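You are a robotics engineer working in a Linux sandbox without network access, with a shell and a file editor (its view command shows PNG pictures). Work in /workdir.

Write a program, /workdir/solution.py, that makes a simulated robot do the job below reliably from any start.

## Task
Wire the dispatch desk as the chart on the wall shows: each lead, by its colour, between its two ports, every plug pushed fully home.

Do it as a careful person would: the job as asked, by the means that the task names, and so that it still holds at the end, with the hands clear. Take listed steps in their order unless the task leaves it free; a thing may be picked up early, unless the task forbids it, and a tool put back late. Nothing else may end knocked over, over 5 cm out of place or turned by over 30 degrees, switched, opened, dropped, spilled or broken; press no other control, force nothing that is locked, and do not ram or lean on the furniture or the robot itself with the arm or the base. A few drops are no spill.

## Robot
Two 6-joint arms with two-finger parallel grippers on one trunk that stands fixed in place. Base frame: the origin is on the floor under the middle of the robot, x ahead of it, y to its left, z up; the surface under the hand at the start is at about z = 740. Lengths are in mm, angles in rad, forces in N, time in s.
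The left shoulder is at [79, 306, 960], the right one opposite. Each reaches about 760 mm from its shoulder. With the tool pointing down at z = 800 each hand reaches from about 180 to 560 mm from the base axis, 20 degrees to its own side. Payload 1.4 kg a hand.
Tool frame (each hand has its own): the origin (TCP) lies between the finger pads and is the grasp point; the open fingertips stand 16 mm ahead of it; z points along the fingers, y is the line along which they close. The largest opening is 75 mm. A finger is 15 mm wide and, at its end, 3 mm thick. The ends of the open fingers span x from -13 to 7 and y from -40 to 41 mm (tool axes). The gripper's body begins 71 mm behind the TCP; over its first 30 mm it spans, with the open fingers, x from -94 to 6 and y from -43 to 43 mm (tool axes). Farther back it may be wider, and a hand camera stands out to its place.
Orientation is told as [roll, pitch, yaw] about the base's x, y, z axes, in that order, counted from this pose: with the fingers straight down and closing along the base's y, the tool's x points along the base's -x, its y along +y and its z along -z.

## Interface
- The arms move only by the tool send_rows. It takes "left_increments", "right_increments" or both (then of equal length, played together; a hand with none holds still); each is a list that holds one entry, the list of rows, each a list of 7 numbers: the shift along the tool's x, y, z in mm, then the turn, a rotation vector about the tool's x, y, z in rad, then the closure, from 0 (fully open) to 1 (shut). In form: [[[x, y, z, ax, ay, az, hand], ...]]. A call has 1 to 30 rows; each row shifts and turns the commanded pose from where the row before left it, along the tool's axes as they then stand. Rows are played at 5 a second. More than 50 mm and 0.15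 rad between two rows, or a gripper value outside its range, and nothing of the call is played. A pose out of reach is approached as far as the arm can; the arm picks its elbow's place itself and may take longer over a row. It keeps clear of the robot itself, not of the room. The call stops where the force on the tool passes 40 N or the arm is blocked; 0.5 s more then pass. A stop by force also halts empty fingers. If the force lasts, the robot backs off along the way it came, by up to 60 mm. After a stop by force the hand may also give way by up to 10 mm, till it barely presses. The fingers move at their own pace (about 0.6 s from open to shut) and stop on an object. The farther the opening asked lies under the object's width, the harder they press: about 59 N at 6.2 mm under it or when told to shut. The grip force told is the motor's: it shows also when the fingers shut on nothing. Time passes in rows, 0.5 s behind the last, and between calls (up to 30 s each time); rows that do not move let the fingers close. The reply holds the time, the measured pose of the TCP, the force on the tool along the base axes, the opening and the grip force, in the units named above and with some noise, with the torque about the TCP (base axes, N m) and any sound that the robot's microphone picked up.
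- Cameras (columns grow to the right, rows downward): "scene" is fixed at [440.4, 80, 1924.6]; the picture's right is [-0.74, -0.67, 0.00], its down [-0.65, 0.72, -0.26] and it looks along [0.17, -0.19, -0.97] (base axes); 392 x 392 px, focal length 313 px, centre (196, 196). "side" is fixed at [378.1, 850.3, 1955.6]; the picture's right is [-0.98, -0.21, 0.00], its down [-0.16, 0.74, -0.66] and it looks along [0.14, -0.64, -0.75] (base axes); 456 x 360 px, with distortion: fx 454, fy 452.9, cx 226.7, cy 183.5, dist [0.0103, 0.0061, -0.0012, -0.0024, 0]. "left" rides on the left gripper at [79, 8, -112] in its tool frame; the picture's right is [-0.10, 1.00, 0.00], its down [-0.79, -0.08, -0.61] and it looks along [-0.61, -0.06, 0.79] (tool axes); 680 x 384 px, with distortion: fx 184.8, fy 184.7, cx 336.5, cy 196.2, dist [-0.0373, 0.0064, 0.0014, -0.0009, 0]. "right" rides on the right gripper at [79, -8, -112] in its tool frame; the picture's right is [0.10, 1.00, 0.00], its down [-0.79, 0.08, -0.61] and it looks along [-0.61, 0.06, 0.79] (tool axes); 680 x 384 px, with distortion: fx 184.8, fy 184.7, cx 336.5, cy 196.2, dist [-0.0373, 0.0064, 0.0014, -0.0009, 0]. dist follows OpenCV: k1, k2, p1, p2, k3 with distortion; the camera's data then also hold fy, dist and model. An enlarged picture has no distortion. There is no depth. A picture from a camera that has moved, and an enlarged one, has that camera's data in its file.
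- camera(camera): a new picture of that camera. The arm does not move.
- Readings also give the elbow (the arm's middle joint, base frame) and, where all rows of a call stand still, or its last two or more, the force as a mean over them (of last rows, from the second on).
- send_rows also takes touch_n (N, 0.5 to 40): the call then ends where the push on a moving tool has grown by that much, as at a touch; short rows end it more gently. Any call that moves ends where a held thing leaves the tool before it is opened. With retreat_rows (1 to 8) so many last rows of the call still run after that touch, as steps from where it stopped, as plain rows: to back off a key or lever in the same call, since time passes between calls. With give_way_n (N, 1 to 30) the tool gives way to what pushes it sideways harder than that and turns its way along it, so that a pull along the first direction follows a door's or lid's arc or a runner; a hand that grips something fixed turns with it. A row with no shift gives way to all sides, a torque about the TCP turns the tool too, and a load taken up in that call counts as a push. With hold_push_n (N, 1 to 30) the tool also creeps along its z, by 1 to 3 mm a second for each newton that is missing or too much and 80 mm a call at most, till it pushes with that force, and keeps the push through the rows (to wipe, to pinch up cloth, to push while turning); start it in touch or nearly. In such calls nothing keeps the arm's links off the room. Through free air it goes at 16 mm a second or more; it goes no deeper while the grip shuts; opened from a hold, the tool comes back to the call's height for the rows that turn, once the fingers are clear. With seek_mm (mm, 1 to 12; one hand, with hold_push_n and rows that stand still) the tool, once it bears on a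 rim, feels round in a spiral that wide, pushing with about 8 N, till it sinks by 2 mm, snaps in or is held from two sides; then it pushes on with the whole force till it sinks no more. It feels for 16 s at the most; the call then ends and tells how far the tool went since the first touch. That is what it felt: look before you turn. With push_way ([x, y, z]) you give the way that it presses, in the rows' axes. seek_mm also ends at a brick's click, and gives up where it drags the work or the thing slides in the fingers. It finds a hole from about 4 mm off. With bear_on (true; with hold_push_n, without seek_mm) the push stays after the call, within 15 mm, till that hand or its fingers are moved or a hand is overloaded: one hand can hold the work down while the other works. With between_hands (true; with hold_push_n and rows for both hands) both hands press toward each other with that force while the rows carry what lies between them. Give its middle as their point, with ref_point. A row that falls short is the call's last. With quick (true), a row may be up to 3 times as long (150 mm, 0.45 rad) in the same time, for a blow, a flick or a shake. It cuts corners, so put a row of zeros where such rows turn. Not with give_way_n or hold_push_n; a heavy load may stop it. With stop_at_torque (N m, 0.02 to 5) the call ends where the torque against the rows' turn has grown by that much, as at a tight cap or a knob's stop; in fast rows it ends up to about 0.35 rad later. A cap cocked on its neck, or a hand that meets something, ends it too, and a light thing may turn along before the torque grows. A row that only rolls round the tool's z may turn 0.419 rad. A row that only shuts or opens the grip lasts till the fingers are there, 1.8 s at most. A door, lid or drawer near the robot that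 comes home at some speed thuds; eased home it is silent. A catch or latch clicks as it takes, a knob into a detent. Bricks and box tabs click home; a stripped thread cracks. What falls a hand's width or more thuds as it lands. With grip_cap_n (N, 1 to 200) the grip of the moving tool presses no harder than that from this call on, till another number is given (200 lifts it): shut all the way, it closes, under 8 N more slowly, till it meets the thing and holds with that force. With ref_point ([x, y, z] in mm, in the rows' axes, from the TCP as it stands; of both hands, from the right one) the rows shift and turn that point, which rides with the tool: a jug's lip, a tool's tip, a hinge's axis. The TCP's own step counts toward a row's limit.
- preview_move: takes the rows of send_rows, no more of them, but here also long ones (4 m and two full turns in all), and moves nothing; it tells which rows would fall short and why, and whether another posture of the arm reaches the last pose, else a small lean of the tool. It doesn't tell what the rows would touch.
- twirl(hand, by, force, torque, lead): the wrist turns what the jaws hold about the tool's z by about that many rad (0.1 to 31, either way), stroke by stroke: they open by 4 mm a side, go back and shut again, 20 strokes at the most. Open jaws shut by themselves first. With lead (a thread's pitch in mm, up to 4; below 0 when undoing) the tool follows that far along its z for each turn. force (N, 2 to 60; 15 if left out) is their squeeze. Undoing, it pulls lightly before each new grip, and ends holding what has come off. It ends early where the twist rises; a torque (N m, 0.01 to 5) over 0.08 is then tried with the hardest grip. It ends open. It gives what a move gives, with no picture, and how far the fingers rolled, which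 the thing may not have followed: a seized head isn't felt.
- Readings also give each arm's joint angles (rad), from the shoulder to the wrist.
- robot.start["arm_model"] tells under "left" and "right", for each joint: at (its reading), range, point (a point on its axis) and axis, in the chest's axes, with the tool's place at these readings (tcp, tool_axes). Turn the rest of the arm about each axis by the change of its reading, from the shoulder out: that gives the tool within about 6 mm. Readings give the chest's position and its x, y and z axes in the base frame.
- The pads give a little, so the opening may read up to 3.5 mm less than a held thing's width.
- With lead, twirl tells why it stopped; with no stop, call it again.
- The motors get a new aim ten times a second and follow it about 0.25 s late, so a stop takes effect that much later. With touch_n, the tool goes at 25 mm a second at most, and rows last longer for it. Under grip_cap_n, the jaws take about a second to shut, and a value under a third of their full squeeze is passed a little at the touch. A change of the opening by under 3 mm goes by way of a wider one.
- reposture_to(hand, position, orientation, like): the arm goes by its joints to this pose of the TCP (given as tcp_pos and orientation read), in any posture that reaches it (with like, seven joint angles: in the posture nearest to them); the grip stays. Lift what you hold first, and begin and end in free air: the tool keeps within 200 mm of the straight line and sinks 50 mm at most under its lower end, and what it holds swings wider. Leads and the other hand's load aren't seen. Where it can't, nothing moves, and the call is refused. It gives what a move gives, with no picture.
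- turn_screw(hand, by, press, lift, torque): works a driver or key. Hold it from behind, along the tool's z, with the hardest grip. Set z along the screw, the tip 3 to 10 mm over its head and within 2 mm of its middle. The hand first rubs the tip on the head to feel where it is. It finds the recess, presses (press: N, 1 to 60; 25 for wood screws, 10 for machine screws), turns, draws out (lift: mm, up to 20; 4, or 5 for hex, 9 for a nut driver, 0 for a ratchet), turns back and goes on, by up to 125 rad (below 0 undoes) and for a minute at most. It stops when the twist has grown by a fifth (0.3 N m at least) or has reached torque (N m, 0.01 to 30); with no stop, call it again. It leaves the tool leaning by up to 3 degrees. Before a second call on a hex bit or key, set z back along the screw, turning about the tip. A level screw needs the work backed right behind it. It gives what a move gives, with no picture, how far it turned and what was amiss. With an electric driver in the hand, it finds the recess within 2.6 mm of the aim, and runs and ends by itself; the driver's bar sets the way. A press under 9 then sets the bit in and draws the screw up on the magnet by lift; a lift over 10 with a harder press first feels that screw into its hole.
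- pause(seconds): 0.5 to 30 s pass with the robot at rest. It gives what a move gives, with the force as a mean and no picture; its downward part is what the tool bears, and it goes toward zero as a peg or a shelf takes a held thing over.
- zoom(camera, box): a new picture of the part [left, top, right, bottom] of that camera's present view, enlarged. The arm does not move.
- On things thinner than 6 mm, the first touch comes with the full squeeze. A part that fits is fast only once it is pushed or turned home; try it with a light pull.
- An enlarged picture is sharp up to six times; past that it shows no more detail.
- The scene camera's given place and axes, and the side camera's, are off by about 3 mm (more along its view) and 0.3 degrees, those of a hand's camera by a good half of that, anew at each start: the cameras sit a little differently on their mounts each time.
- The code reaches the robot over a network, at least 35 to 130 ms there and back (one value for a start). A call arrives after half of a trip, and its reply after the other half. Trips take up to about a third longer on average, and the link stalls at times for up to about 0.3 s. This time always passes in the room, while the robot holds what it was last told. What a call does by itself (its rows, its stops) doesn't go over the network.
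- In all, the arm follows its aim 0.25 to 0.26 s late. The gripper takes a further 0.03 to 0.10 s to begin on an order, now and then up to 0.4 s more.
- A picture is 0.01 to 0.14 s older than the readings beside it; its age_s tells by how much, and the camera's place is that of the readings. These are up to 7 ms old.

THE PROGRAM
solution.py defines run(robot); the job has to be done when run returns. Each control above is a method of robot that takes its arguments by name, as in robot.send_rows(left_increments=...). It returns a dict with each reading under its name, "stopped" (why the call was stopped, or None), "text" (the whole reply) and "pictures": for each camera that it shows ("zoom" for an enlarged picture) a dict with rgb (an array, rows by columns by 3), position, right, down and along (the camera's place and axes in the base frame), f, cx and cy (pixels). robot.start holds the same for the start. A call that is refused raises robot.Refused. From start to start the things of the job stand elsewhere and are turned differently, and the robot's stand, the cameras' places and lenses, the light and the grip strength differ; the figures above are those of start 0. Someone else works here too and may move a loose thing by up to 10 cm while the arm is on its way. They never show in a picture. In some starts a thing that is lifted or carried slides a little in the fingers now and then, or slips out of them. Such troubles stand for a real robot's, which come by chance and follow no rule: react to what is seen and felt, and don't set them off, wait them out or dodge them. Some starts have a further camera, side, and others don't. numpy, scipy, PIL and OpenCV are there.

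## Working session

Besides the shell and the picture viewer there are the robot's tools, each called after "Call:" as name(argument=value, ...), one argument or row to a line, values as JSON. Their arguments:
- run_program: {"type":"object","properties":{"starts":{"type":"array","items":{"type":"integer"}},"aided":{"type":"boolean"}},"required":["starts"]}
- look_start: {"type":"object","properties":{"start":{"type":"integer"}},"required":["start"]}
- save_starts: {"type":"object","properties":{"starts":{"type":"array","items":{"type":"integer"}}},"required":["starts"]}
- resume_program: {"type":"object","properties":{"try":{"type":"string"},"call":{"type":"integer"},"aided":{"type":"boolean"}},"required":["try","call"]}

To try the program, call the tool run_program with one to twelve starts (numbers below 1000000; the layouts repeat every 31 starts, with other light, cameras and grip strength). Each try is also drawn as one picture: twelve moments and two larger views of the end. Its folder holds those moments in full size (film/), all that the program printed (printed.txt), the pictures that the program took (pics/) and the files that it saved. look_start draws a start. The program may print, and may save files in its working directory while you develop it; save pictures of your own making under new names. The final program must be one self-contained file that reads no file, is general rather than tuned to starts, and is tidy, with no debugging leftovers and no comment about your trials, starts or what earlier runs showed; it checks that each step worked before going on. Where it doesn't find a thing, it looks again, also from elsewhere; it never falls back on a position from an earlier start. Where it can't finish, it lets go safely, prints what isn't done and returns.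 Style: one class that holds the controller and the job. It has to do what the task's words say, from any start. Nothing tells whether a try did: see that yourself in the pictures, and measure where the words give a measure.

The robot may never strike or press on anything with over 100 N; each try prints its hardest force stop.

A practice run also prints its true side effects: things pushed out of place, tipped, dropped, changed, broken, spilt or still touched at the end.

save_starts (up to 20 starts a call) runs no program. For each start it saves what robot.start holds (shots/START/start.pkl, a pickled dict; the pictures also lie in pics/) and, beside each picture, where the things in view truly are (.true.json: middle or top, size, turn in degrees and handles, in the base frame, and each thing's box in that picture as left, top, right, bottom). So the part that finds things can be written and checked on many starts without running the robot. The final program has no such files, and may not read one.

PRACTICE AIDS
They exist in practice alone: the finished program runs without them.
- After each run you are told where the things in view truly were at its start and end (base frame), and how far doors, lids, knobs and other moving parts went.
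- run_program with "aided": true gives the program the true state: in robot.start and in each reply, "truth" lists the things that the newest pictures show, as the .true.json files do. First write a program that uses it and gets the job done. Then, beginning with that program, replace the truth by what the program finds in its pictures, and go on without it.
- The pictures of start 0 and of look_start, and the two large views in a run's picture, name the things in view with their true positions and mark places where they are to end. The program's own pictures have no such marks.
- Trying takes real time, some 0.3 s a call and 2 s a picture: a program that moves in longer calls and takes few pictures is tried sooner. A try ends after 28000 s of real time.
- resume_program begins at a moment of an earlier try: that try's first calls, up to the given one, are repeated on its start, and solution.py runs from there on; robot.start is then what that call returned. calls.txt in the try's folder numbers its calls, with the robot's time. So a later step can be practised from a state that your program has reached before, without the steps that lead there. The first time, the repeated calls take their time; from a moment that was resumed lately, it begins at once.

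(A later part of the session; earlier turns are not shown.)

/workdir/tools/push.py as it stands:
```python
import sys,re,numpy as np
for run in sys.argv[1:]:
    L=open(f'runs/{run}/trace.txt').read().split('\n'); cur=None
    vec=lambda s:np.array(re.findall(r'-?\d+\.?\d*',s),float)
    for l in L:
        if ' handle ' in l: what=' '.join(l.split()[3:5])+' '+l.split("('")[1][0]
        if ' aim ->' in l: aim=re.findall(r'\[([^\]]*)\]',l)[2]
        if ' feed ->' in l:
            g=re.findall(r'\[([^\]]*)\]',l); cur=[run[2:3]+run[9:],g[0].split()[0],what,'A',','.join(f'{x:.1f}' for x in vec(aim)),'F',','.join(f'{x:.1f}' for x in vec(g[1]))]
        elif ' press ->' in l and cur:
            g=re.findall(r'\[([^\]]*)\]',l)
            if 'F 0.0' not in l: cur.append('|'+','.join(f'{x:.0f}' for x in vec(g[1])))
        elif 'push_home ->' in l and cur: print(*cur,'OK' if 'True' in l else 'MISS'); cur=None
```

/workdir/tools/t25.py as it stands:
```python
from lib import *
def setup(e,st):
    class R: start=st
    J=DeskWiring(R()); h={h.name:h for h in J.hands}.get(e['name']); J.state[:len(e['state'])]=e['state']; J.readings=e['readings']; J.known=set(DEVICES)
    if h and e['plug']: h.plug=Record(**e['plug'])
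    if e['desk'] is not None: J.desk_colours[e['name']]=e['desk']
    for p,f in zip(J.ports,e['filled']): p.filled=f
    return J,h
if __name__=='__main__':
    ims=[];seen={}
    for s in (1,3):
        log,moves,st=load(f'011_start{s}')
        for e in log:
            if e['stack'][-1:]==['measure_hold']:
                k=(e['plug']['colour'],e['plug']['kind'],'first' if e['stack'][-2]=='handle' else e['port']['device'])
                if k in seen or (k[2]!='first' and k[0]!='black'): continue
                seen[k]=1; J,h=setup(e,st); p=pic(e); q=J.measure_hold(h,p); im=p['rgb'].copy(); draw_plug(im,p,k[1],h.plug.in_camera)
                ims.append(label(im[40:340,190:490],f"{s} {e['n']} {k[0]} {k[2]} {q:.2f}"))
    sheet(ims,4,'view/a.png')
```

```bash
cd /workdir; python tools/story.py 019_start13 019_start14 019_start15 019_start16
```

```text
019_start13
28/92 find_devices -> 509.6 32:
31/92 black power L 20 0 19 -14 10 163 486 108 76: h.94 d-1.7 w10.5 LAY 399 194 746 20 0 0  d1.9
56/135 black power L 40 0 19 0 10 0 403 204 43: h.92 d0.7 w10.5 m1.1. m1.1. m1.2. OK
93/184 black computer L 20 0 19 0 6 CR 149 390 -121 -84: h.86 d-0.9 d1.2 w10.5 LAY 421 -99 746 -80 0 0  d-1.1
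136/248 black computer L 40 0 19 0 10 0 425 -96 -74: h.86 d-1.3 w10.5 m1.3. m0.6. m0.5.. m0.5. OK
183/311 yellow power R 46 0 19 0 6 42 373 140 89: h.87 d-0 w13.2 m1.7. m1.5. m1.7. OK
225/372 yellow computer L 40 0 23 0 6 38 352 -74 -102: h.95 d0.4 w13.2 m2.1. m1.9. m1.9. m2.0 OK
271/437 green printer L -20 0 14 0 10 125 439 191 88: h.92 ! ['the left forearm leant on something, up to 5 N'] ! ['the left forearm leant on something, up to 6 N'] ! ['the left forearm leant on something, up to 9 N'] ! ['the left forearm leant on something, up to 9 N'] d2.1 ! ['the left forearm leant on something, up to 6 N'] w13 LAY 376 360 745 60 0 0  d1.2
298/484 green printer L 40 0 19 0 10 0 375 359 64: h.99 d0.4 w12.8 m2.1. m1.7. m1.8 !!the green plug has slid in the finger LAY 365 343 745 60 0 0  d8.2
331/539 green computer L 40 0 19 0 10 0 428 -75 -78: h.99 d-0.3 w15.8 m2.2. m1.7. m1.7. OK
370/596 green printer L 40 0 19 0 10 0 366 389 77: h.99 d0.9 w12.8 m2.2. m1.8. m1.8 OK
408/646 red printer R 20 0 14 0 10 115 323 144 92: h.99 d-0 w10.5 LAY 431 106 746 40 0 0  d-1.9
433/690 red printer L 20 0 14 0 6 CR 154 427 161 75: h.87 d1.7 d0.6 w1.3 !!the fingers did not close on the red 
457/726 red printer L 40 0 19 14 6 165 424 162 77: h.7 d0.6 w10.5 m0.9. m1.0 ! ['heard: pop']. m1.3. m1.2.. m1.3 OK
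518/807 inspect green printer:.
520/812 inspect red printer:.
522/814 inspect black power:.
524/817 inspect yellow power:.
526/819 inspect yellow computer:.
528/821 inspect black computer:.
530/825 inspect green computer:.
536/833 red power L 20 0 14 0 10 115 405 8 -132: h.97(p22 r0) h.92(p19 r1) d1.2 w10.5 LAY 364 54 746 -80 0 0  d1.6
563/882 red power L 40 0 19 0 10 0 361 51 -82: h.67 h.48 !!the red plug does not lie as it was s
574/904 red power L 46 0 19 0 10 54 361 51 -82: h.87(p-22 r1) !!the red plug does not lie as it was s
582/919 red power L 40 0 23 0 10 100 361 51 -82: h.96(p23 r2) h.99(p21 r-3) d0.8 w10.7 m1.5. m1.4. m1.4 OK
621/973 white scale L 20 0 14 0 10 115 313 -140 -86: h.99 d2.1 w13 LAY 365 -167 745 -40 0 0  d0.7
647/1020 white scale R 40 0 19 0 10 0 363 -164 -46: h.99 d-0.4 w12.8 m1.8. m1.7. m1.7. m1.7 OK
691/1079 white computer R 40 0 19 0 10 0 285 20 115: h.78 d0.4 w15.8 m1.1. m1.3. m1.6. OK
729/1134 black computer L 40 0 19 0 10 97 499 35 -9: h !!the black plug does not lie as it was
737/1151 black computer R 46 0 19 0 10 136 499 35 -9: h !!the black plug does not lie as it was
745/1168 black computer L 40 0 23 0 10 182 499 35 -9: h !!the black plug does not lie as it was
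753/1184 black computer R 46 0 19 0 10 220 499 35 -9: h !!the black plug does not lie as it was
782/1280 find_devices -> 508.2 32:
785/1280 black computer L 40 0 23 0 10 243 497 37 -8: f? h !!the black plug does not lie as it was
794/1297 black computer R 46 0 19 0 10 281 497 37 -9:
019_start14
28/93 find_devices -> 476.7 17:
31/93 black power R 20 0 14 0 10 115 326 20 113: h.79 d-1.5 w10.6 LAY 300 69 746 120 0 0  d-0.3
57/136 black power R 40 0 19 0 10 0 302 65 116: h.87 d-0 w10.6 m1.7. m1.6. m1.7 MISS m1.5. m1.4. m1.5. MISS m1.4. m1.4. m1.4. OK
142/240 black computer L 40 0 19 0 10 0 244 -250 -100: h.88 d-0.4 w10.6 m1.7. m0.8. m0.9. OK
183/298 yellow power R 40 0 19 0 6 33 316 -19 96: h.83 d-0.1 w13.3 m1.3. m1.2. m1.3 MISS m1.5. m1.4. m1.5 MISS m1.5. m1.5. m1.5.. m1.5 MISS LAY 377 -31 746 80 0 0  d1.2 !!the yellow plug did not go into the p
307/521 find_devices -> 479.2 17:
310/521 yellow power R 40 0 19 0 10 4 379 -29 81: f? h.95 d-2.3 w13.7 w13.7 m1.9. m1.4. m1.6. m1.7 MISS m1.6. m1.5. m1.6. OK
386/619 yellow computer L 40 0 19 0 6 CR 68 294 -226 -101: h.94 d-1.1 d0.8 w12.9 m2.1. m1.7. m2.1 OK
450/697 green printer R 20 0 14 0 10 115 359 93 85: h.99 d-1 w12.9 LAY 390 142 745 20 0 0  d0
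477/745 green printer L 40 0 19 0 10 0 394 142 34: h.99 d-1.3 w12.5 m1.8. m1.7. m1.8 OK
516/797 green computer R 20 0 14 0 10 115 335 -218 -80: h.99 d-2.9 w16 LAY 357 -181 745 -40 0 0  d-3.6
542/839 green computer R 40 0 19 0 10 0 355 -183 -53: h.99 d-2.2 w16 m1.8. m1.6. m1.8 OK
579/888 red printer R 46 0 19 0 10 6 289 11 87: h.97 d0.6 w10.3 m1.8. m1.7. m1.8.. m1.8. OK
627/952 red power L 40 0 19 0 10 0 289 -119 -100: h.95 d-0.2 w10.6 m2.0. m1.7. m1.8 OK
665/1007 white scale R 40 0 19 0 10 21 260 -328 -90: h.95 d-0.7 w12.5 m1.9. m1.7. m1.7. OK
703/1060 white computer R 40 0 19 0 10 0 246 -111 108: h.88 d0.2 w15.6 m1.6. m1.7. m1.7. OK
019_start15
28/94 find_devices -> 486.7 26:
31/94 yellow power R 40 0 19 0 10 0 372 85 90: h.98 d-0.7 w13.1 m1.8. m1.8. m1.9. OK
72/151 yellow computer L 40 0 19 0 6 CR 92 359 -133 -94: h.97 d0.5 d-0.1 w13.1 m2.2. m1.9. m2.2. OK
132/221 green printer L 40 0 19 -14 6 CR 207 489 138 77: h.78 d-3.3 d0.2 w12.8 m1.9. m2.0. m2.1. m2.1 OK
204/306 green computer L 40 0 19 0 10 0 445 -156 -73: h.99 d-0.3 w15.8 m2.0. m1.5. m1.5. OK
246/364 black computer L 40 0 19 0 10 0 415 -163 -95: h.89 d-0 w10.6 m1.3. m0.6. m0.7 OK
286/421 black power R 46 0 19 -14 10 90 439 205 95: h.89 d-2.1 w10.3 m1.5 LAY 415 173 746 20 0 0  d2.9
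316/473 black power L 40 0 19 0 10 24 428 199 49: h.93 d-2 w10.4 m1.2. m1.3. m1.3. OK
355/523 red printer R 20 0 14 0 10 115 335 103 91: h.97 d-0.4 w10.4 LAY 392 139 746 40 0 0  d-1.1
382/569 red printer L 40 0 19 0 10 0 390 140 41: h.97 d-1.5 w10.3 m1.6. m1.5. m1.6.. m1.6 OK
429/629 red power L 20 0 14 0 10 115 329 -55 -97: h.98 d-0.4 w10.4 LAY 337 -31 746 -100 0 0  d0.3
453/671 red power L 20 0 14 0 10 115 336 -29 -92: h.99 d-0.9 w10.4 LAY 337 3 746 -80 0 0  d0.3
478/714 red power L 20 0 14 0 10 115 336 7 -71: h.99 d-0.6 w10.4 LAY 425 37 746 -60 0 0  d-1
502/757 red power L 20 0 14 0 10 115 425 37 -32: h d-2 w10.4 LAY 425 156 746 -40 0 0  d-0.9
526/798 red power L 20 0 14 0 10 115 421 158 -14: h d-2.2 w10.4 LAY 403 156 746 -20 0 0  d-1
552/841 red power L 0 0 23 0 10 160 405 158 -20: h.99 d-3.3 w10.7 LAY 414 190 746 -60 0 0  d-2.4
579/885 red power L 20 0 19 0 10 120 413 191 -16: h d-1.6 w10.4 LAY 403 156 746 -20 0 0  d-0.5
604/924 red power R 40 0 19 14 10 196 404 159 -20: h.97 d-1 w10.2 LAY 392 139 746 0 0 0  d2.3
633/971 white scale R 0 0 14 0 10 115 295 -195 -87: h.99 d-0.3 w13 LAY 381 -201 745 -60 0 0  d-2.7
658/1014 white scale R 40 0 19 0 10 0 376 -199 -62: h.99 d-0 w12.7 m1.6. m1.5. m1.6 OK
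694/1065 white computer R 40 0 19 0 10 0 300 -41 122: h.82 d-0 w15.7 m0.9. m1.5. m1.5 OK
733/1124 red power L 20 0 14 0 10 115 390 127 -27: h d-1.7 w10.4 LAY 403 156 746 -20 0 0  d-0.5
758/1165 red power L 20 0 7 0 10 218 402 159 -20: h d-1.9 w10.4 LAY 414 190 746 -40 0 0  d-1.1
783/1204 red power L 40 0 14 0 10 161 411 188 -17: h.98 d-0.5 w10.3 m1.4. m1.5. m1.6 OK
019_start16
28/91 find_devices -> 508.9 16:
31/91 red printer R 20 0 14 0 6 CR 157 446 -19 92: h.98 d-4.3 d0.8 w10.6 LAY 364 135 746 20 0 0  d-1.4
90/164 red printer L 40 0 19 0 10 0 360 144 38: h.99 d-0.7 w10.6 m1.8. m1.8. m1.8. OK
130/215 red power R 0 0 7 0 6 CR 171 400 -153 -85: h d-1.3 d0.8 w10.2 LAY 330 -69 746 -80 0 0  d2
170/270 red power L 40 0 19 0 10 0 310 -98 -107: h.97 d0.5 w10.6 m1.7. m1.6. m1.7. m1.7. OK
219/337 yellow power R 40 0 19 0 10 0 366 -10 89: h.99 d0.5 w13.2 m1.7. m1.7. m1.9. m2.0 OK
261/396 yellow computer L 40 0 19 0 10 0 340 -224 -100: h.98 d0.1 w13.2 m2.0. m2.0. m2.0 OK
300/453 black power R 20 0 23 0 6 CR 160 396 30 89: h.77 d-2.1 d-2.4 w10.6 LAY 363 34 746 80 0 0  d-2.7
339/510 black power R 40 0 19 0 10 0 359 35 80: h.9 d1.1 w10.2 m1.4. m1.3. m1.3. OK
377/564 black computer R 40 0 19 0 10 0 378 -272 -83: h.94 d-0 w10.2 m1.4. m0.9. m0.7. OK
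417/618 white scale R 40 0 19 0 10 116 477 -190 -76: h.82(p29 r87) h.94 d-2.3 w12.5 m1.9. m1.5. m1.5.. m1.5 OK
465/687 white computer R 20 0 7 0 6 CR 209 391 -80 102: h.58 !!the white plug does not lie as it was
473/704 white computer R 0 0 19 0 6 CR 253 391 -79 102: h.64 d2.5 d4.1 w1.7 !!the fingers did not close on the whit BYHAND
507/769 tug white 384 -57 745.5: d0 w2.6
524/796 white computer R 40 0 23 0 6 CR 139 331 -157 85: h.63 d1.1 d0.3 w15.8 m1.1. m1.3. m1.2 OK
583/868 green printer R 0 0 14 0 6 117 417 44 136: h.88 d-0.9 w12.9 LAY 385 102 745 -60 0 0  d5.4
609/920 green printer L 40 0 19 0 10 3 384 96 -49: h.87 h.87 d3.1 w14.5 LAY 396 51 745 0 0 0  d-0.3
638/971 green printer L 40 0 19 0 6 CR 127 373 69 -16: h.73 h.8(p-17 r-25) d1.8 d0.2 w12.5 m1.9 LAY 396 119 745 -20 0 0  d-2
683/1040 green printer L 40 0 19 0 10 0 392 123 -13: h.88 d-0.3 w12.9 m1.5. m1.6. m1.8 OK
720/1091 green computer R 20 0 14 0 10 115 334 -236 -88: h d0.8 w15.8 LAY 396 -187 745 -60 0 0  d-1.1
744/1133 green computer R 40 0 19 0 10 0 390 -186 -34: h.99 d1.3 w15.8 m1.5. m1.5. m1.7 OK
```

View /workdir/runs/019_start13/film.png

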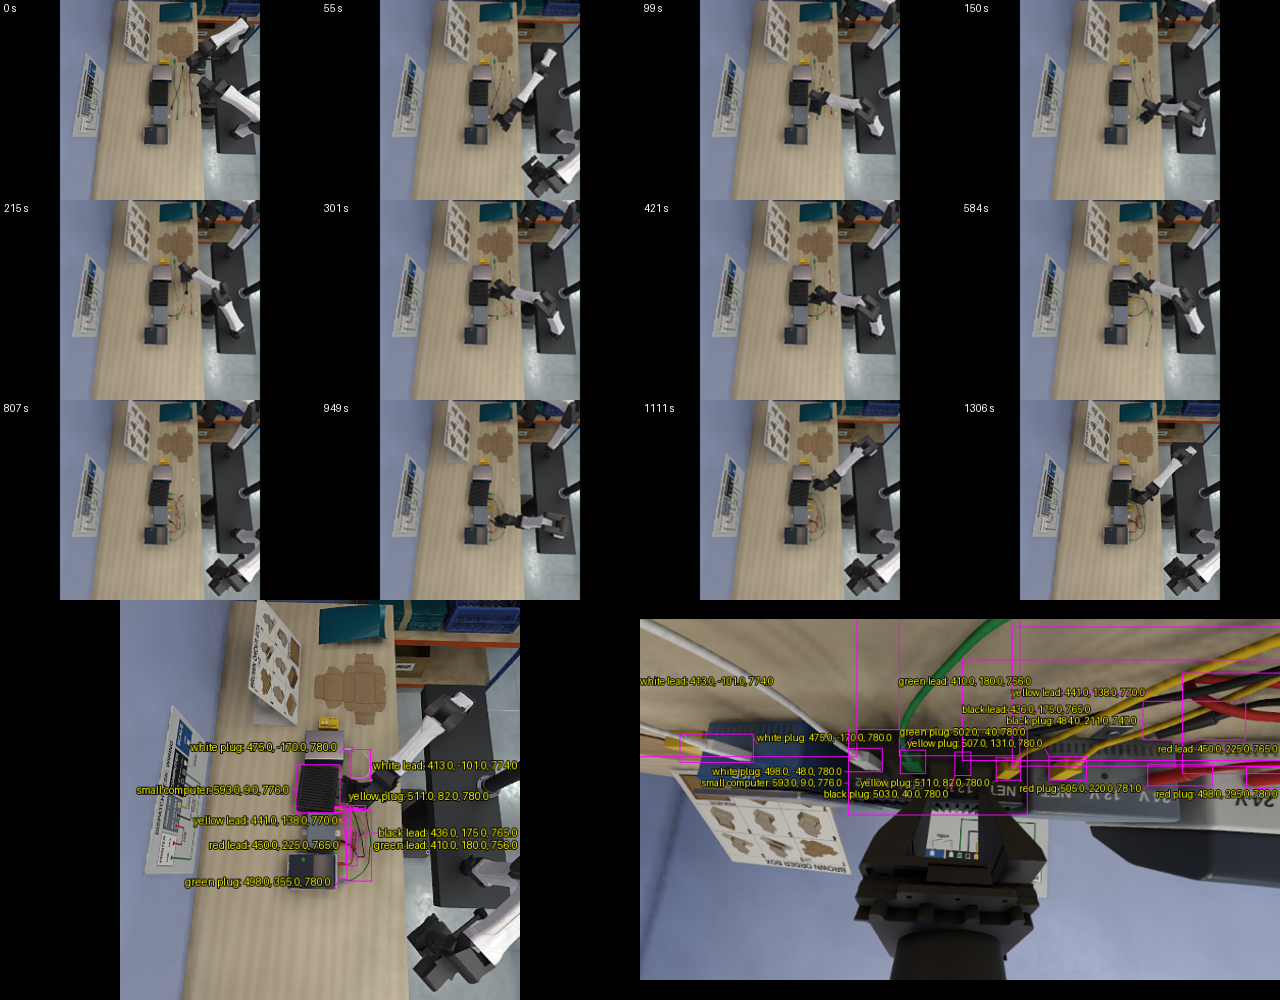

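```bash
cd /workdir && python tools/story.py 019_start12 019_start17 019_start18 019_start19 | cut -c1-170; python tools/push.py 019_start14 | head -12; sed -n 1,45p src/b_faces.py | cut -c1-150
```

```text
019_start12
28/94 find_devices -> 537.8 26:
31/94 yellow power R 40 0 19 -14 10 155 488 32 86: f? h.97 d-2.7 w13.5 m1.9. m1.8. m1.9. m1.9. m1.9. OK
82/166 yellow computer L 40 0 19 0 6 CR 63 405 -147 -74: h.99 d-0.9 d0.8 w13.2 m2.2. m2.1. m2.2.. m2.2 OK
159/253 green printer L 0 0 14 0 10 115 453 147 92: h.98 d-1.2 w12.9 LAY 412 250 745 40 0 0  d-3.2
185/298 green printer L 40 0 19 0 10 0 408 248 53: h.99 d-0.4 w12.6 m2.1. m1.9. m1.9 OK
222/347 green computer L 40 0 19 0 10 0 428 -133 -75: h.99 d-0.7 w15.9 m2.2. m1.8. m1.7. OK
260/401 black power R 46 0 19 0 10 6 310 179 105: h.93 d1.6 w10.2 m0.7. m0.9. m0.9.. m0.9 OK
307/466 black computer L 40 0 19 0 10 0 399 -176 -72: h.93 d0.2 w10.5 m1.6. m0.8. m0.7 OK
345/520 white computer R 40 0 19 0 10 0 297 30 86: h.85 d2.5 w15.6 m1.2. m1.6. m1.6. OK
382/575 white scale L 46 0 14 14 10 170 282 -287 -124: h.95 d2.8 w12.6 LAY 367 -277 745 -60 0 0  d3.7
414/630 white scale R 40 0 19 0 10 0 366 -280 -63: h d0.4 w12.9 m1.9. m1.6. m1.6.. m1.6 OK
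459/689 red printer R 20 0 14 0 10 115 271 156 91: h.99 d1.9 w10.5 LAY 345 165 746 40 0 0  d1.9
485/733 red printer L 40 0 19 0 10 0 340 164 44: h.98 d0.4 w10.2 m1.7. m1.7. m1.8 OK
521/782 red power L 40 0 19 0 10 0 300 -6 -113: h.97 d1.2 w10.5 m1.7. m1.6. m1.8 OK
019_start17
29/93 find_devices -> 448.2 32:
32/93 yellow power R 40 0 19 0 10 0 325 133 90: h.97 d-0.7 w13.6 m1.7. m1.7. m1.8. m1.8 OK BYHAND
85/182 yellow computer L 40 0 19 0 10 0 297 -76 -102: h.9 d10.3 !!something lies under the fingers BYHAND
109/231 yellow computer L 46 0 19 0 10 54 299 -76 -101: h.9 d1.6 w13.3 m2.0. m1.8. m1.8 OK
147/285 black power L 20 0 14 0 10 135 407 176 90: h.79 d-2.3 w10.6 LAY 383 240 746 40 0 0  d-0.7
173/328 black power L 40 0 19 0 10 0 381 242 49: h.9 d-1.1 w10.6 m1.2. m1.3. m1.2. OK
213/380 black computer L 40 0 19 0 6 5 394 -95 -67: h.94 d-0.3 w10.6 m1.4. m0.6. m0.5. m0.5 OK
256/438 green printer L 40 0 19 0 10 0 351 376 94: h.99 d-0.7 w12.6 m2.0. m1.9. m2.0. OK
293/489 green computer L 40 0 19 0 10 0 374 -85 -76: h.99 d0.3 w15.8 m2.1. m1.9. m1.9. m2.0 OK
334/547 red printer L 20 0 14 0 10 115 292 261 90: h.99 d-0.4 w10.6 LAY 294 343 746 80 0 0  d0.9
357/586 red printer L 40 0 19 0 10 0 293 341 81: h.98 d-0.1 w10.6 m1.7. m1.8. m1.9. OK
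394/635 red power L 40 0 19 0 10 0 279 20 -96: h.96 d1.9 w10.6 m2.0. m1.7. m1.9. OK
431/685 white scale L 20 0 14 0 10 149 228 -163 -92: h.95 d3.2 w13 LAY 349 -168 745 -60 0 0  d-0.6
457/732 white scale R 40 0 19 0 10 0 349 -164 -61: h.99 d-0.3 w13 m1.6. m1.5. m1.5. OK
495/786 white computer R 40 0 19 0 10 0 262 10 122: h.81 d0.8 w15.8 m1.3. m1.6. m1.7 OK
019_start18
29/93 find_devices -> 440.3 32:
32/93 yellow power R 40 0 19 0 10 36 411 176 89: h.99 d-3 w13.2 m1.6. m1.5. m1.7.. m1.7. m1.7 OK
87/168 yellow computer L 40 0 19 0 6 CR 118 390 -89 -64: f? h.98 d-2.6 d-0.1 w13.2 m1.9. m1.8. m2.0 OK
150/240 black power L 0 0 14 0 10 115 337 203 89: h.97 d1.4 w10.8 LAY 354 347 746 80 0 0  d0.6
175/280 black computer L 40 0 19 0 10 0 329 -23 -90: h.92 d-1 w10.6 m1.6. m0.9. m0.8. OK
214/332 black power L 40 0 19 0 10 0 340 324 81: h.87 d-0.5 w10.6 m1.2. m1.2. m1.2. OK
252/382 green printer L 20 0 14 0 10 115 348 274 95: h.98 d-1.1 w13 LAY 343 330 745 60 0 0  d-3.3
277/423 green printer L 40 0 19 0 10 3 333 328 67: h.99 d-0.6 w12.7 m2.2. m2.1. m2.1 OK
315/473 green computer L 40 0 19 0 10 0 364 -93 -73: h d-1.7 w15.6 m2.1. m1.9. m1.9. OK
355/528 red printer L 0 0 14 0 10 115 263 225 95: h.99(p-4 r-13) d-0.4 w10.8 LAY 342 245 746 60 0 0  d-0.2
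379/568 red printer L 20 0 14 0 6 121 338 249 61: h.99 d-1.2 w10.6 LAY 375 245 746 40 0 0  d-0.8
404/608 red printer L 40 0 19 0 6 17 374 244 40: h.98 d-1 w10.3 m1.7. m1.8. m1.8. m1.8 OK
450/666 red power L 40 0 19 0 10 0 285 9 -94: h.98 d0 w10.6 m1.9. m1.7. m1.9 OK
488/718 white scale L 40 0 19 0 10 31 224 -192 -97: h.95 d1 w12.7 m1.8?. m1.6. m1.6. m1.6 OK
534/788 white computer R 40 0 19 14 10 84 218 23 116: h.84 d1.1 w16.3 m1.1. m0.9. m1.0 MISS m1.3. m1.0. m1.4. m1.5 OK
019_start19
29/93 find_devices -> 493.9 31:
32/93 yellow power R 46 0 19 0 10 6 369 174 90: h.99 d-1 w13.3 m1.6. m1.5. m1.6. OK
74/153 yellow computer L 40 0 19 0 10 0 354 -82 -97: h.98 d1.7 w13.3 m2.2. m1.9. m2.1.. m2.0. m2.1. OK
128/226 green printer L 20 0 14 0 10 115 433 236 90: h.99 d-1.7 w12.9 LAY 391 269 745 40 0 0  d-2.1
153/268 green printer L 40 0 19 0 10 0 386 275 59: h.98 d-0.6 w12.9 m1.9. m1.8. m1.8.. m1.8 OK
200/330 green computer L 40 0 19 0 6 CR 103 420 -107 -76: h.99 d0 d0.9 w15.6 m2.3. m1.7. m1.7. OK
259/402 black power L 0 0 14 0 10 115 401 173 90: h.87 d0.4 w10.6 LAY 390 235 746 20 0 0  d0
284/446 black computer L 40 0 19 0 10 0 400 -91 -87: h.89 d1.6 w10.6 m1.6. m0.9. m0.9 OK
321/499 black power L 40 0 19 0 10 0 394 282 82: h.9 d-0.8 w10.3 m1.3. m1.4. m1.3.. m1.5 OK
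366/558 red printer L 0 0 14 0 10 115 324 201 88: h.95 d1.9 w10.6 LAY 400 235 746 20 0 0  d0
390/601 red printer L 40 0 19 0 10 0 397 241 31: h.99 d0.6 w10.6 m1.7. m1.7. m1.8 OK
426/648 red power L 40 0 19 0 10 0 318 4 -100: h.96 d3.2 w10.3 m2.0. m1.6. m1.7 OK
462/699 white scale L 20 0 14 0 10 115 278 -85 -89: h.94 h.97 d3.5 w12.9 LAY 378 -138 745 -40 0 0  d-0.3
489/748 white scale R 40 0 19 0 10 0 370 -133 -42: h.99 d0 w12.9 m1.5. m1.5. m1.5. OK
527/801 white computer R 40 0 19 0 10 0 279 24 116: h.86 d0.3 w16 m1.2. m1.6. m1.7 OK
914 84 black power r A -4.0,0.0,1.7 F 6.9,-1.9,-5.5 |9,-3,-6 |9,-4,-6 |9,-7,-15 MISS
914 107 black power r A -4.4,0.4,2.6 F 7.1,-1.2,-5.0 |9,-2,-4 |9,-3,-5 |10,-3,-5 |10,-4,-6 MISS
914 131 black power r A -3.4,-0.5,0.3 F 8.1,0.3,-1.7 |12,-1,-0 |14,-2,-2 |16,-2,-3 |19,-3,-3 OK
914 172 black computer l A -4.3,-0.7,2.5 F 4.7,0.7,-0.9 |10,1,0 |11,2,-1 |13,4,-2 |17,4,-2 OK
914 210 yellow power r A -3.9,-0.3,0.4 F 3.0,0.7,-1.8 |5,-0,-1 |5,-1,-2 |5,-2,-4 |5,-2,-5 MISS
914 230 yellow power r A -3.6,0.3,1.6 F -0.4,0.6,-1.5 |1,-0,-0 |1,-1,-1 |2,-2,-4 |2,-2,-4 MISS
914 261 yellow power r A -4.8,0.3,0.9 F -0.2,0.4,-3.0 |1,-0,-2 |2,-1,-3 |2,-2,-4 |2,-2,-4 MISS
914 352 yellow power r A -4.1,0.2,1.6 F 2.9,2.0,-2.6 |4,1,-2 |4,0,-3 |5,0,-4 |5,-0,-4 MISS
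914 375 yellow power r A -3.8,-1.5,1.1 F 5.2,-1.0,-0.2 |8,-2,1 |10,-2,-0 |12,-3,-1 |16,-3,-1 OK
914 438 yellow computer l A -4.7,-0.2,2.1 F -2.3,0.1,0.7 |3,1,2 |5,3,0 |7,3,-1 |8,4,-1 |11,5,-2 OK
914 505 green printer l A -2.4,0.7,1.8 F 6.3,-0.3,-3.1 |9,-0,-1 |10,-0,-2 |11,0,-2 |15,1,-2 OK
914 567 green computer r A -3.9,-0.3,1.8 F -0.4,-0.0,-0.2 |2,-0,1 |2,-0,0 |4,-0,0 |5,-0,-0 |9,-0,0 OK


# ----------------------------------------------------------------------------- the devices' fronts
# A device's frame lies on the desk under the middle of its front, with x pointing into the device.
# A port is (label, distance to the right of the middle, kind of plug). Greys are those of the
# front, its lettering and its vents.

DEVICES = {
    "printer": Record(size=(180, 125, 136), level=40.0, vents=14, vent_from=-47.0,
                      greys=(222, 35, 150), ports=(("USB", -31.0, "usb_c"), ("24 V", 29.0, "barrel"))),
    "power": Record(size=(110, 140, 78), level=40.0, vents=16, vent_from=-52.5,
                    greys=(118, 210, 78), ports=(("24 V", -46.0, "barrel"), ("12 V", -1.0, "barrel"),
                                                 ("NET", 44.0, "net"))),
    "computer": Record(size=(150, 180, 72), level=40.0, vents=0, vent_from=0.0,
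                       greys=(50, 210, 50), ports=(("NET", -65.5, "net"), ("12 V", -22.5, "barrel"),
                                                   ("USB 1", 20.5, "usb_a"), ("USB 2", 63.5, "usb_a"))),
    "scale": Record(size=(160, 126, 79), level=40.0, vents=14, vent_from=-45.0,
                    greys=(85, 210, 55), ports=(("USB", -1.0, "usb_c"),)),
}
HOLES = {"usb_a": (13.3, 5.5), "usb_c": (9.6, 3.6), "net": (12.8, 9.0), "barrel": (6.5, 6.5)}
LABEL_WIDTHS = {"USB": 27.3, "24 V": 27.7, "12 V": 27.3, "NET": 27.2, "USB 1": 33.9, "USB 2": 33.7}
LABEL_RISE, VENT_DROP, VENT_PITCH = 17.8, 27.0, 7.0
GLYPHS = {  # the advance and the outlines of each letter, in hundredths of the type size
    " ": (27.8,),
    "U": (72.2, "66,67 53,67 53,21 47,12 41,9 30,10 24,16 22,24 22,67 9,67 9,19 12,11 18,4 33,-1 "
                "45,0 56,4 62,10 67,23"),
    "S": (66.7, "20,66 13,62 8,56 7,47 9,40 18,33 43,26 48,21 48,16 44,11 38,9 24,10 15,18 5,17 "
                "5,13 12,4 20,1 38,-1 49,2 54,5 60,12 61,22 58,29 49,36 24,43 21,46 20,51 25,57 "
                "36,58 43,55 47,50 58,51 58,56 53,63 46,66 32,68"),
    "B": (72.2, "6,67 6,0 44,0 52,2 59,6 64,16 64,25 59,31 52,36 60,44 61,53 58,60 53,64 45,67",
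          "19,30 46,29 51,24 51,17 48,12 42,10 19,10", "19,56 41,56 46,53 47,46 45,42 40,40 19,40"),
    "N": (72.2, "5,68 5,0 17,0 17,51 46,0 63,0 63,68 51,68 51,17 22,68"),
    "E": (66.7, "5,68 5,0 61,0 61,10 19,10 19,29 56,29 56,40 19,40 19,58 59,58 59,68"),
    "T": (61.1, "1,68 1,57 23,57 23,0 37,0 37,57 59,57 59,68"),
    "V": (66.7, "-1,67 24,0 38,0 62,67 48,67 31,14 14,67"),
    "1": (55.6, "23,67 7,56 7,46 23,55 23,9 6,9 6,0 52,0 52,9 37,9 37,67"),
    "2": (55.6, "14,65 6,58 4,49 16,48 20,56 29,58 34,54 36,47 31,40 7,16 3,9 3,0 50,0 50,10 "
                "19,10 23,16 47,39 50,49 47,59 41,65 34,68 21,68"),
    "4": (55.6, "31,67 2,25 2,14 32,14 32,0 45,0 45,14 54,14 54,23 45,23 45,67", "32,53 32,23 12,23"),
}
SHEET = (-110.0, 85.0, 220, 100)  # left, top, width and height of a front's drawing


def label_outlines(text):
    """For each letter of a label its outlines in mm, the label being centred on the origin."""
```

```bash
cd /workdir && cat > tools/raw.sh <<'E'
#!/bin/bash
# raw.sh RUN a b [regex]
awk -F'[][ ]' -v a=$2 -v b=$3 '$2>=a && $2<=b' runs/$1/trace.txt | grep -E "${4:-.}" | sed 's/  */ /g; s/\.0\b//g; s/,//g; s/\[ /[/g; s/ -> / /' | cut -c1-170
E
chmod +x tools/raw.sh; tools/raw.sh 019_start14 57 380 'look_at_port|measure_hold|aim|feed|push_home|handle' | grep -v -E '^\[1[4-7][0-9] '
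```

```text
[57 136] handle black power ('right' 40 0 19 0) 10 0 [302. 65.] 116
[69 158] measure_hold 1.76 [25.9 0.3 -10.8 -0. -3.6 0. ] 
[71 164] look_at_port True [-48.6 -31.3 22.1] [466.1 19.2 -0.5] TRUE [391 -7 804] yaw 1 tilt 88 cpu 1.3
[71 164] measure_hold 1.6 [25.8 0.3 -10.7 -0. -3.3 -0. ] 
[77 172] look_at_port True [-9.9 0.7 4.7] [466. 19.3 -0.5] TRUE [430 25 787] yaw 0 tilt 89 
[77 172] measure_hold 1.72 [25.8 0.3 -10.6 -0.1 -3.3 -0. ] 
[79 175] aim [0. 0. 0.4] [-4. 0. 1.7] [-3.2 -2.1 1] TRUE [436 25 784] yaw 0 tilt 89 
[84 180] feed [6.9 -1.9 -5.5] [-1.9 -1.4 -0.6] TRUE [446 23 778] yaw 1 tilt 87 
[88 183] push_home False 
[91 185] measure_hold 1.51 [25.8 0.3 -10.6 -0.1 -3.3 -0. ] 
[93 187] look_at_port True [-49.2 -28.5 16.9] [466.1 19.2 -0.4] TRUE [391 -4 799] yaw 1 tilt 88 cpu 1.3
[93 187] measure_hold 1.43 [25.8 0.3 -10.8 -0.1 -2.3 -0. ] 
[99 195] look_at_port True [-9.2 0.2 5.2] [466.3 19.3 -0.4] TRUE [430 25 787] yaw 0 tilt 89 
[99 195] measure_hold 1.58 [25.8 0.3 -10.8 -0.1 -3. -0.1] 
[102 198] look_at_port True [-4.4 0.4 2.6] [466.2 19.3 -0.4] TRUE [435 25 784] yaw 0 tilt 89 
[102 198] aim [0. 0. 1.] [-4.4 0.4 2.6] [-1.3 -0.9 -0.6] TRUE [435 25 784] yaw 0 tilt 89 cpu 1.2
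[107 203] feed [7.1 -1.2 -5. ] [-1.6 0.3 0.3] TRUE [446 24 778] yaw 1 tilt 88 
[112 207] push_home False 
[115 209] measure_hold 1.45 [25.8 0.3 -10.8 -0.1 -2.3 -0.1] 
[117 211] look_at_port True [-50.8 -29.2 17.9] [466.2 19.2 -0.4] TRUE [389 -5 799] yaw 1 tilt 88 cpu 1
[117 211] measure_hold 1.42 [25.8 0.3 -10.8 -0.1 -2.3 -0.1] 
[123 219] look_at_port True [-7.9 1.1 2.4] [466.3 19.3 -0.4] TRUE [432 26 784] yaw 0 tilt 89 
[123 219] measure_hold 1.48 [25.8 0.3 -10.8 -0.1 -3. -0.1] 
[126 222] look_at_port True [-3.4 -0.5 0.3] [466.3 19.3 -0.3] TRUE [436 24 782] yaw 0 tilt 89 
[126 222] aim [0. 0. -1.3] [-3.4 -0.5 0.3] [-0.5 -1.4 0.5] TRUE [436 24 782] yaw 0 tilt 89 cpu 1.1
[131 227] feed [8.1 0.3 -1.7] [-2.7 -0.7 -0.1] TRUE [447 25 781] yaw 1 tilt 89 
[136 231] push_home True 
[183 298] handle yellow power ('right' 40 0 19 0) 6 33 [316. -19.] 96
[196 321] measure_hold 1.32 [25.9 -0.3 -11.2 -0. -1.3 -0.7] 
[198 326] look_at_port True [-47.5 -32.2 23.1] [465. 19.9 -0.4] TRUE [392 -52 804] yaw 2 tilt 89 
[198 326] measure_hold 1.28 [22.9 -1.2 -10.6 0. 0.3 -1.3] 
[204 334] look_at_port True [-9.4 0.6 3.2] [465.1 19.7 -0.3] TRUE [433 -19 783] yaw 2 tilt 91 
[204 334] measure_hold 1.38 [22.9 -1.2 -10.6 -0. -0.3 -2. ] 
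[206 337] aim [0. 0. 0.4] [-3.9 -0.3 0.4] [-1.2 -1.2 -0.3] TRUE [438 -19 781] yaw 2 tilt 90 cpu 1.3
[210 341] feed [3. 0.7 -1.8] [-1.9 -1.2 0.9] TRUE [445 -18 779] yaw 3 tilt 90 
[215 345] push_home False 
[218 347] measure_hold 1.5 [22.9 -1.2 -10.6 -0. -0.3 -2. ] 
[220 349] look_at_port True [-48.9 -30.1 19.6] [465.6 19.4 -0.6] TRUE [394 -49 800] yaw 3 tilt 90 
[220 349] measure_hold 1.41 [19.9 -1.4 -9.7 0. 0.3 -2. ] 
[226 357] look_at_port True [-9.3 -0.7 3.6] [465.6 19.4 -0.6] TRUE [436 -19 783] yaw 2 tilt 91 
[226 357] measure_hold 1.55 [19.9 -1.4 -9.7 0. 0.3 -2. ] 
[228 360] aim [0. 0. 1.] [-3.6 0.3 1.6] [-1.2 0 0.2] TRUE [442 -18 782] yaw 2 tilt 91 cpu 1.3
[230 362] feed [-0.4 0.6 -1.5] [-1.7 -0.4 1.6] TRUE [445 -18 779] yaw 2 tilt 90 
[235 366] push_home False 
[238 368] measure_hold 1.53 [19.9 -1.4 -9.7 0. 0.3 -2. ] 
[240 371] look_at_port True [-48.7 -29.3 18.4] [465.6 19.2 -0.6] TRUE [396 -48 798] yaw 2 tilt 90 
[240 371] measure_hold 1.58 [19.9 -1.4 -9.7 0. 0.3 -2. ] 
[246 378] look_at_port True [-10.5 -0.9 0.2] [465.6 19.2 -0.6] TRUE [435 -20 780] yaw 2 tilt 91 
[246 378] measure_hold 1.57 [19.9 -1.4 -9.7 0. 0.3 -2. ] 
[250 382] look_at_port True [-3.6 -0.9 -1.7] [465.6 19.2 -0.6] TRUE [441 -20 779] yaw 2 tilt 90 
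[256 389] look_at_port True [-10.6 0.2 2. ] [465.7 19.2 -0.5] TRUE [435 -19 781] yaw 2 tilt 91 
[256 389] measure_hold 1.56 [19.9 -1.4 -9.7 -0. 0.3 -2. ] 
[258 392] aim [0. 0. -1.3] [-4.8 0.3 0.9] [-1.6 -1.8 0.1] TRUE [441 -19 780] yaw 2 tilt 91 cpu 3.2
[261 396] feed [-0.2 0.4 -3. ] [-3.6 -1.6 0.9] TRUE [445 -19 777] yaw 3 tilt 90 
[266 400] push_home False 
[310 521] handle yellow power ('right' 40 0 19 0) 10 4 [379. -29.] 81
[331 553] measure_hold 1.97 [25.9 -0.9 -9.6 0. 5.5 -0.7] cpu 1.4
[333 559] look_at_port True [-47.9 -29.8 22.2] [468.2 22.5 -0.2] TRUE [396 -50 802] yaw 2 tilt 91 
[333 559] measure_hold 1.4 [25.7 -0.6 -9.6 0. 5.5 -0.6] 
[340 568] look_at_port True [-7.5 3.8 3.1] [467.8 22.3 -0.3] TRUE [435 -17 783] yaw 2 tilt 91 
[340 568] measure_hold 1.67 [25.7 -0.5 -9.5 -0. 5.2 -0.6] 
[346 575] look_at_port True [-8.1 1.6 2.9] [467.8 22.3 -0.3] TRUE [434 -19 783] yaw 1 tilt 90 
[346 575] measure_hold 1.7 [25.6 -0.4 -9.5 -0. 4.5 -0.6] 
[348 578] aim [0. 1.3 0.6] [-4.1 0.2 1.6] [-0.8 -0.1 0.6] TRUE [438 -20 781] yaw 1 tilt 90 cpu 3
[352 582] feed [2.9 2. -2.6] [-3.2 -0.7 1.3] TRUE [445 -18 778] yaw 1 tilt 89 
[357 586] push_home False 
[360 588] measure_hold 1.65 [25.6 -0.4 -9.5 -0. 5.1 -0.6] 
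[362 591] look_at_port True [-50.2 -29.3 17.5] [467.9 22.4 -0.1] TRUE [394 -49 798] yaw 1 tilt 90 
[362 591] measure_hold 1.52 [25.6 -0.4 -9.5 -0. 5.1 -0.6] 
[368 598] look_at_port True [-8.8 0.3 4. ] [467.7 22.4 -0.1] TRUE [433 -20 784] yaw 1 tilt 90 
[368 598] measure_hold 1.66 [25.6 -0.4 -9.5 -0. 5.1 -0.6] 
[371 602] look_at_port True [-3.8 -1.5 1.1] [467.7 22.4 -0.2] TRUE [439 -22 781] yaw 1 tilt 90 
[371 602] aim [0. -1.3 0.6] [-3.8 -1.5 1.1] [-1.2 -0.1 0.2] TRUE [439 -22 781] yaw 1 tilt 90 cpu 2.1
[375 607] feed [5.2 -1. -0.2] [-2.3 -0.2 1.3] TRUE [447 -21 780] yaw 1 tilt 89 
[380 611] push_home True 
```

```bash
cd /workdir && cat tools/mv.py tools/cm.py tools/lib.py | cut -c1-260; python tools/mv.py 019_start14 75 84;  python tools/mv.py 019_start14 202 210; python tools/mv.py 019_start14 224 230; python tools/mv.py 019_start14 254 261; python tools/mv.py 019_start14 344 352
```

```text
# moves between calls: mv.py RUN a b
from t25 import *
np.set_printoptions(precision=1,suppress=True,linewidth=200)
log,moves,st=load(sys.argv[1]); a,b=map(int,sys.argv[2:4])
for n,hn,stack,qa,q,F,k,op in moves:
    if a<=n<=b:
        e=[e for e in log if e['n']<=n][-1]; J,_=setup(e,st); h=J.hands[hn=='right']
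        tr=lambda q: nudged(arm_chain(h.arm,q+joint_errors(h.arm,q,J.state[h.errors]))[0],J.state[h.slack])
        T,A=tr(q),tr(qa); low=lambda T:apply(T,FINGERTIP)[:,2].min()-DESK
        print(n,hn[0],'/'.join(stack[-2:]),k,T[:3,3],f"tip {low(T):.1f} aim {low(A):.1f}",(A-T)[:2,3],np.int32((qa-q)*1000),np.array(F),op)
# cartesian moves: cm.py RUN a b
from t25 import *
np.set_printoptions(precision=1,suppress=True,linewidth=200)
log,moves,st=load(sys.argv[1]); a,b=map(int,sys.argv[2:4]); prev=None
J,_=setup(log[0],st)
f=lambda v:' '.join(f'{x:5.1f}' for x in v[:3])+' '+' '.join(f'{1000*x:4.0f}' for x in v[3:])
for n,hn,stack,qa,q,F,k,op in moves:
    h=J.hands[hn=='right']; A,T=arm_chain(h.arm,qa)[0],arm_chain(h.arm,q)[0]
    if a<=n<=b and prev is not None:
        print(n,stack[-2][:4],stack[-1][:4],k,'| dcmd',f(twist_between(prev[0],A)),'| dq',f(twist_between(prev[1],T)),'| T',f(twist_between(T,A)),F)
    prev=A,T
from common import *
import time,os
for f in sorted(glob.glob('/workdir/src/*.py')): pass
exec(''.join(open(f).read() for f in sorted(glob.glob('/workdir/src/*.py'))))
def draw_plug(im,p,kind,G,col=(255,0,255),k=1):
    pl,n,sc=plug_outline(p,kind,G)
    for u in project(p,apply(G,pl)): cv2.circle(im,tuple(np.int32(np.round(((u+.5)*k-.5)*16))),12,col,-1,cv2.LINE_AA,4)
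    u=project(p,apply(G,[PLUGS[kind].tip[0],0,0])); cv2.drawMarker(im,tuple(np.int32((u+.5)*k)),col,cv2.MARKER_CROSS,8)
def load(run):
    log,moves,st=pickle.load(open(f'/workdir/runs/{run}/log.pkl','rb')); return log,moves,st
def pic(e):
    p=dict(e['picture']); p['rgb']=cv2.imdecode(np.frombuffer(e['png'],np.uint8),1); return p
def true_plug(e,colour,near):
    T=[t for t in e['truth'] or [] if t['name']==colour+' plug']
    return min(T,key=lambda t:np.linalg.norm(t['centre']-near)) if T else None
def sheet(ims,cols,out,scale=1.0):
    h=max(i.shape[0] for i in ims); w=max(i.shape[1] for i in ims); rows=-(-len(ims)//cols)
    M=np.zeros((rows*h,cols*w,3),np.uint8)
    for k,i in enumerate(ims): M[k//cols*h:k//cols*h+i.shape[0],k%cols*w:k%cols*w+i.shape[1]]=i
    if scale!=1: M=cv2.resize(M,None,fx=scale,fy=scale,interpolation=cv2.INTER_AREA)
    cv2.imwrite(out,M[:,:,::-1])
def label(im,t,flip=True):
    im=np.ascontiguousarray(im[::-1,::-1] if flip else im)
    cv2.putText(im,t,(4,16),0,0.5,(0,0,0),3); cv2.putText(im,t,(4,16),0,0.5,(0,255,255),1); return im
75 r aim/advance 2 [419.2  17.8 794.9] tip 37.3 aim 39.1 [2.3 1.4] [-1  1 -7  0  0 -2] [-1.1 -1.4 -0.1] 10.6
76 r aim/advance 2 [421.9  18.9 795.4] tip 37.8 aim 39.0 [2.5 1.1] [-2  1 -6 -2  0 -4] [-1.7 -1.2  0. ] 10.6
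78 r aim/advance 2 [424.8  20.  793.8] tip 36.3 aim 37.6 [2.4 0.2] [-2  0 -5 -1  0 -4] [-0.7 -1.2 -1.4] 10.6
79 r aim/advance 2 [427.8  19.2 792.6] tip 35.1 aim 36.5 [2.2 0.3] [-2  0 -2 -4  0 -4] [-3.2 -2.1  1. ] 10.6
80 r feed/advance 2 [431.   19.1 792.1] tip 34.5 aim 35.4 [2.  0.4] [-1  1 -4 -2  1 -4] [-0.4 -0.5  0. ] 10.6
81 r feed/advance 2 [434.1  19.  791.4] tip 33.8 aim 34.5 [1.8 0.6] [-1  1 -4 -3  1 -3] [-1.4 -1.  -0.3] 10.6
82 r feed/advance 2 [437.2  19.3 791.1] tip 33.6 aim 34.5 [1.8 0.2] [-1  1 -6  1  1 -3] [-0.1 -1.1 -0.1] 10.6
83 r feed/advance 2 [439.1  18.9 790.8] tip 33.2 aim 34.5 [2.9 0.5] [-2  3 -9  0  3 -3] [-1.6 -1.6 -0.6] 10.6
84 r feed/advance 2 [438.6  17.3 786.1] tip 28.4 aim 34.6 [6.3 2.1] [ -2  -2 -15  -1  10  -3] [-1.9 -1.4 -0.6] 10.6
202 r aim/advance 2 [416.8 -23.5 794.1] tip 36.9 aim 37.0 [2.3 2.4] [ -1   7 -15   6  -5   2] [-0.6 -1.5  0.3] 13.3
203 r aim/advance 2 [419.7 -23.7 793.5] tip 36.3 aim 36.3 [2.2 2.4] [ -1   7 -14   6  -5   2] [-0.9 -0.1  0.6] 13.3
205 r aim/advance 2 [422.5 -23.3 792.8] tip 35.5 aim 35.1 [2.4 1.6] [-2  7 -9 -2 -3  0] [-3.  -3.5  0.9] 13.3
206 r aim/advance 2 [425.5 -24.1 790.7] tip 33.4 aim 33.9 [2.2 1.9] [ -1   2  -3 -10  -2  -1] [-1.2 -1.2 -0.3] 13.3
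207 r feed/advance 2 [427.9 -23.1 790.7] tip 33.4 aim 33.8 [2.6 1. ] [-3  2 -3 -9 -3 -4] [-0.9  0.4 -0.3] 13.3
208 r feed/advance 2 [431.2 -23.7 789.9] tip 32.6 aim 32.9 [2.3 1.8] [-1  3 -4 -8 -2 -2] [-1.2  0.4  1. ] 13.3
209 r feed/advance 2 [432.4 -23.5 789.6] tip 32.3 aim 33.0 [4.2 1.6] [ -3   5  -7 -11   1   0] [-0.2 -0.8 -0.4] 13.3
210 r feed/advance 2 [432.4 -23.4 788.8] tip 31.4 aim 33.0 [7.2 1.4] [ -6   8 -14 -13   4   0] [-1.9 -1.2  0.9] 13.3
224 r aim/advance 2 [420.6 -24.3 794.8] tip 37.6 aim 36.9 [1.7 1.2] [-3  5 -7 -1 -9 -5] [-1.  -1.3  0.6] 12.9
225 r aim/advance 2 [423.1 -24.3 793.4] tip 36.2 aim 35.6 [2.1 1.2] [ -4   6 -10   1  -9  -5] [-3.3 -3.5  1.1] 12.9
227 r aim/advance 2 [426.  -23.2 792. ] tip 34.8 aim 34.3 [1.8 0.7] [-4  4 -7  1 -9 -5] [-1.6 -2.3 -0.2] 12.9
228 r aim/advance 2 [428.6 -22.9 791. ] tip 33.8 aim 33.5 [2.  0.3] [-4  4 -6  0 -7 -5] [-1.2  0.   0.2] 12.9
229 r feed/advance 2 [430.9 -23.1 789.5] tip 32.3 aim 33.0 [2.6 0.3] [-5  2 -9  2 -7 -6] [-0.8 -0.7 -0.2] 12.9
230 r feed/advance 2 [431.8 -22.7 788.1] tip 30.8 aim 32.2 [4.8 0.1] [ -6   4 -12   0  -1  -3] [-1.7 -0.4  1.6] 12.9
254 r aim/advance 3 [419.4 -24.8 792.2] tip 34.9 aim 33.9 [3.  2.7] [ -1  11 -12  -4  -5  -4] [-0.8 -0.7  0.8] 12.9
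255 r aim/advance 2 [422.  -23.7 790.7] tip 33.4 aim 32.7 [3.2 2. ] [ -3  10 -15   1  -5  -5] [-0.3 -0.8 -0.1] 12.9
257 r aim/advance 2 [424.2 -24.3 788.9] tip 31.7 aim 31.7 [3.8 2.1] [ -2   9 -14  -1  -2  -4] [-1.2 -0.3  1.2] 12.9
258 r aim/advance 2 [427.7 -23.8 789.8] tip 32.5 aim 31.6 [3.1 1.5] [ -2  10 -12  -1   0  -2] [-1.6 -1.8  0.1] 12.9
259 r feed/advance 2 [430.8 -24.4 788.3] tip 31.1 aim 30.2 [3.  1.9] [-1  9 -8 -8  0  0] [-1.7 -0.5 -0.3] 12.9
260 r feed/advance 2 [432.2 -24.  786.8] tip 29.5 aim 29.4 [4.6 1.7] [ -3   8  -8 -13   1  -1] [-1.2  0.1  0.7] 12.9
261 r feed/advance 2 [432.5 -23.8 786.5] tip 29.1 aim 28.6 [7.3 1.6] [ -6  13 -12 -20   3   0] [-3.6 -1.6  0.9] 12.9
344 r aim/advance 2 [417.  -21.7 789.4] tip 32.7 aim 34.6 [2.6 1. ] [-4  0 -7  1 -7 -4] [-1.7 -1.6  0.3] 13.3
345 r aim/advance 2 [420.4 -21.4 789.1] tip 32.4 aim 33.8 [2.  0.9] [-3  0 -7  3 -4 -3] [-1.   0.1  0.5] 13.3
347 r aim/advance 2 [422.  -20.7 788.8] tip 32.1 aim 33.4 [3.  0.9] [-5  1 -9  2 -8 -5] [-0.4 -0.1  0. ] 13.3
348 r aim/advance 2 [424.3 -21.4 788.5] tip 31.7 aim 32.7 [3.6 1.8] [ -3   6 -15   3  -4  -2] [-0.8 -0.1  0.6] 13.3
349 r feed/advance 2 [427.6 -19.6 787.8] tip 31.0 aim 32.0 [3.3 0.6] [ -6   3 -11   3  -7  -7] [-1.7 -0.9  0.7] 13.3
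350 r feed/advance 2 [430.9 -20.1 787.3] tip 30.6 aim 31.4 [3.  1.2] [ -4   4 -12   4  -6  -6] [-1.1 -1.   0.3] 13.3
351 r feed/advance 2 [431.2 -19.8 785.6] tip 28.9 aim 31.4 [5.7 0.9] [ -7   5 -19   6   0  -4] [-1.6 -0.7  0.6] 13.3
352 r feed/advance 2 [431.4 -19.5 784.9] tip 28.1 aim 31.4 [8.5 0.6] [-10   5 -16  -9   1  -5] [-3.2 -0.7  1.3] 13.3
```

```bash
cd /workdir && cat tools/hf.py; python tools/hf.py 019_start14:196 019_start14:198 019_start14:204 019_start14:226 019_start14:331 019_start14:346 019_start14:69 019_start14:77
```

```text
# hf.py RUN:n ... : in-hand prior (yellow) and fit (magenta)
from t25 import *
ims=[]
for a in sys.argv[1:]:
    run,n=a.split(':'); log,moves,st=load(run); e=[e for e in log if e['n']==int(n)][0]
    J,h=setup(e,st); p=pic(e); im=p['rgb'].copy(); draw_plug(im,p,h.plug.kind,h.plug.in_camera,(255,255,0))
    h.plug.views={}; q=J.measure_hold(h,'x',-9,p); draw_plug(im,p,h.plug.kind,h.plug.in_camera)
    ims.append(label(im[:,140:540],f'{a} {q:.2f} m{J.state[h.mount][:3].round(1)}'))
sheet(ims,int(os.environ.get('C',3)),'view/a.png',float(os.environ.get('S',1)))
```

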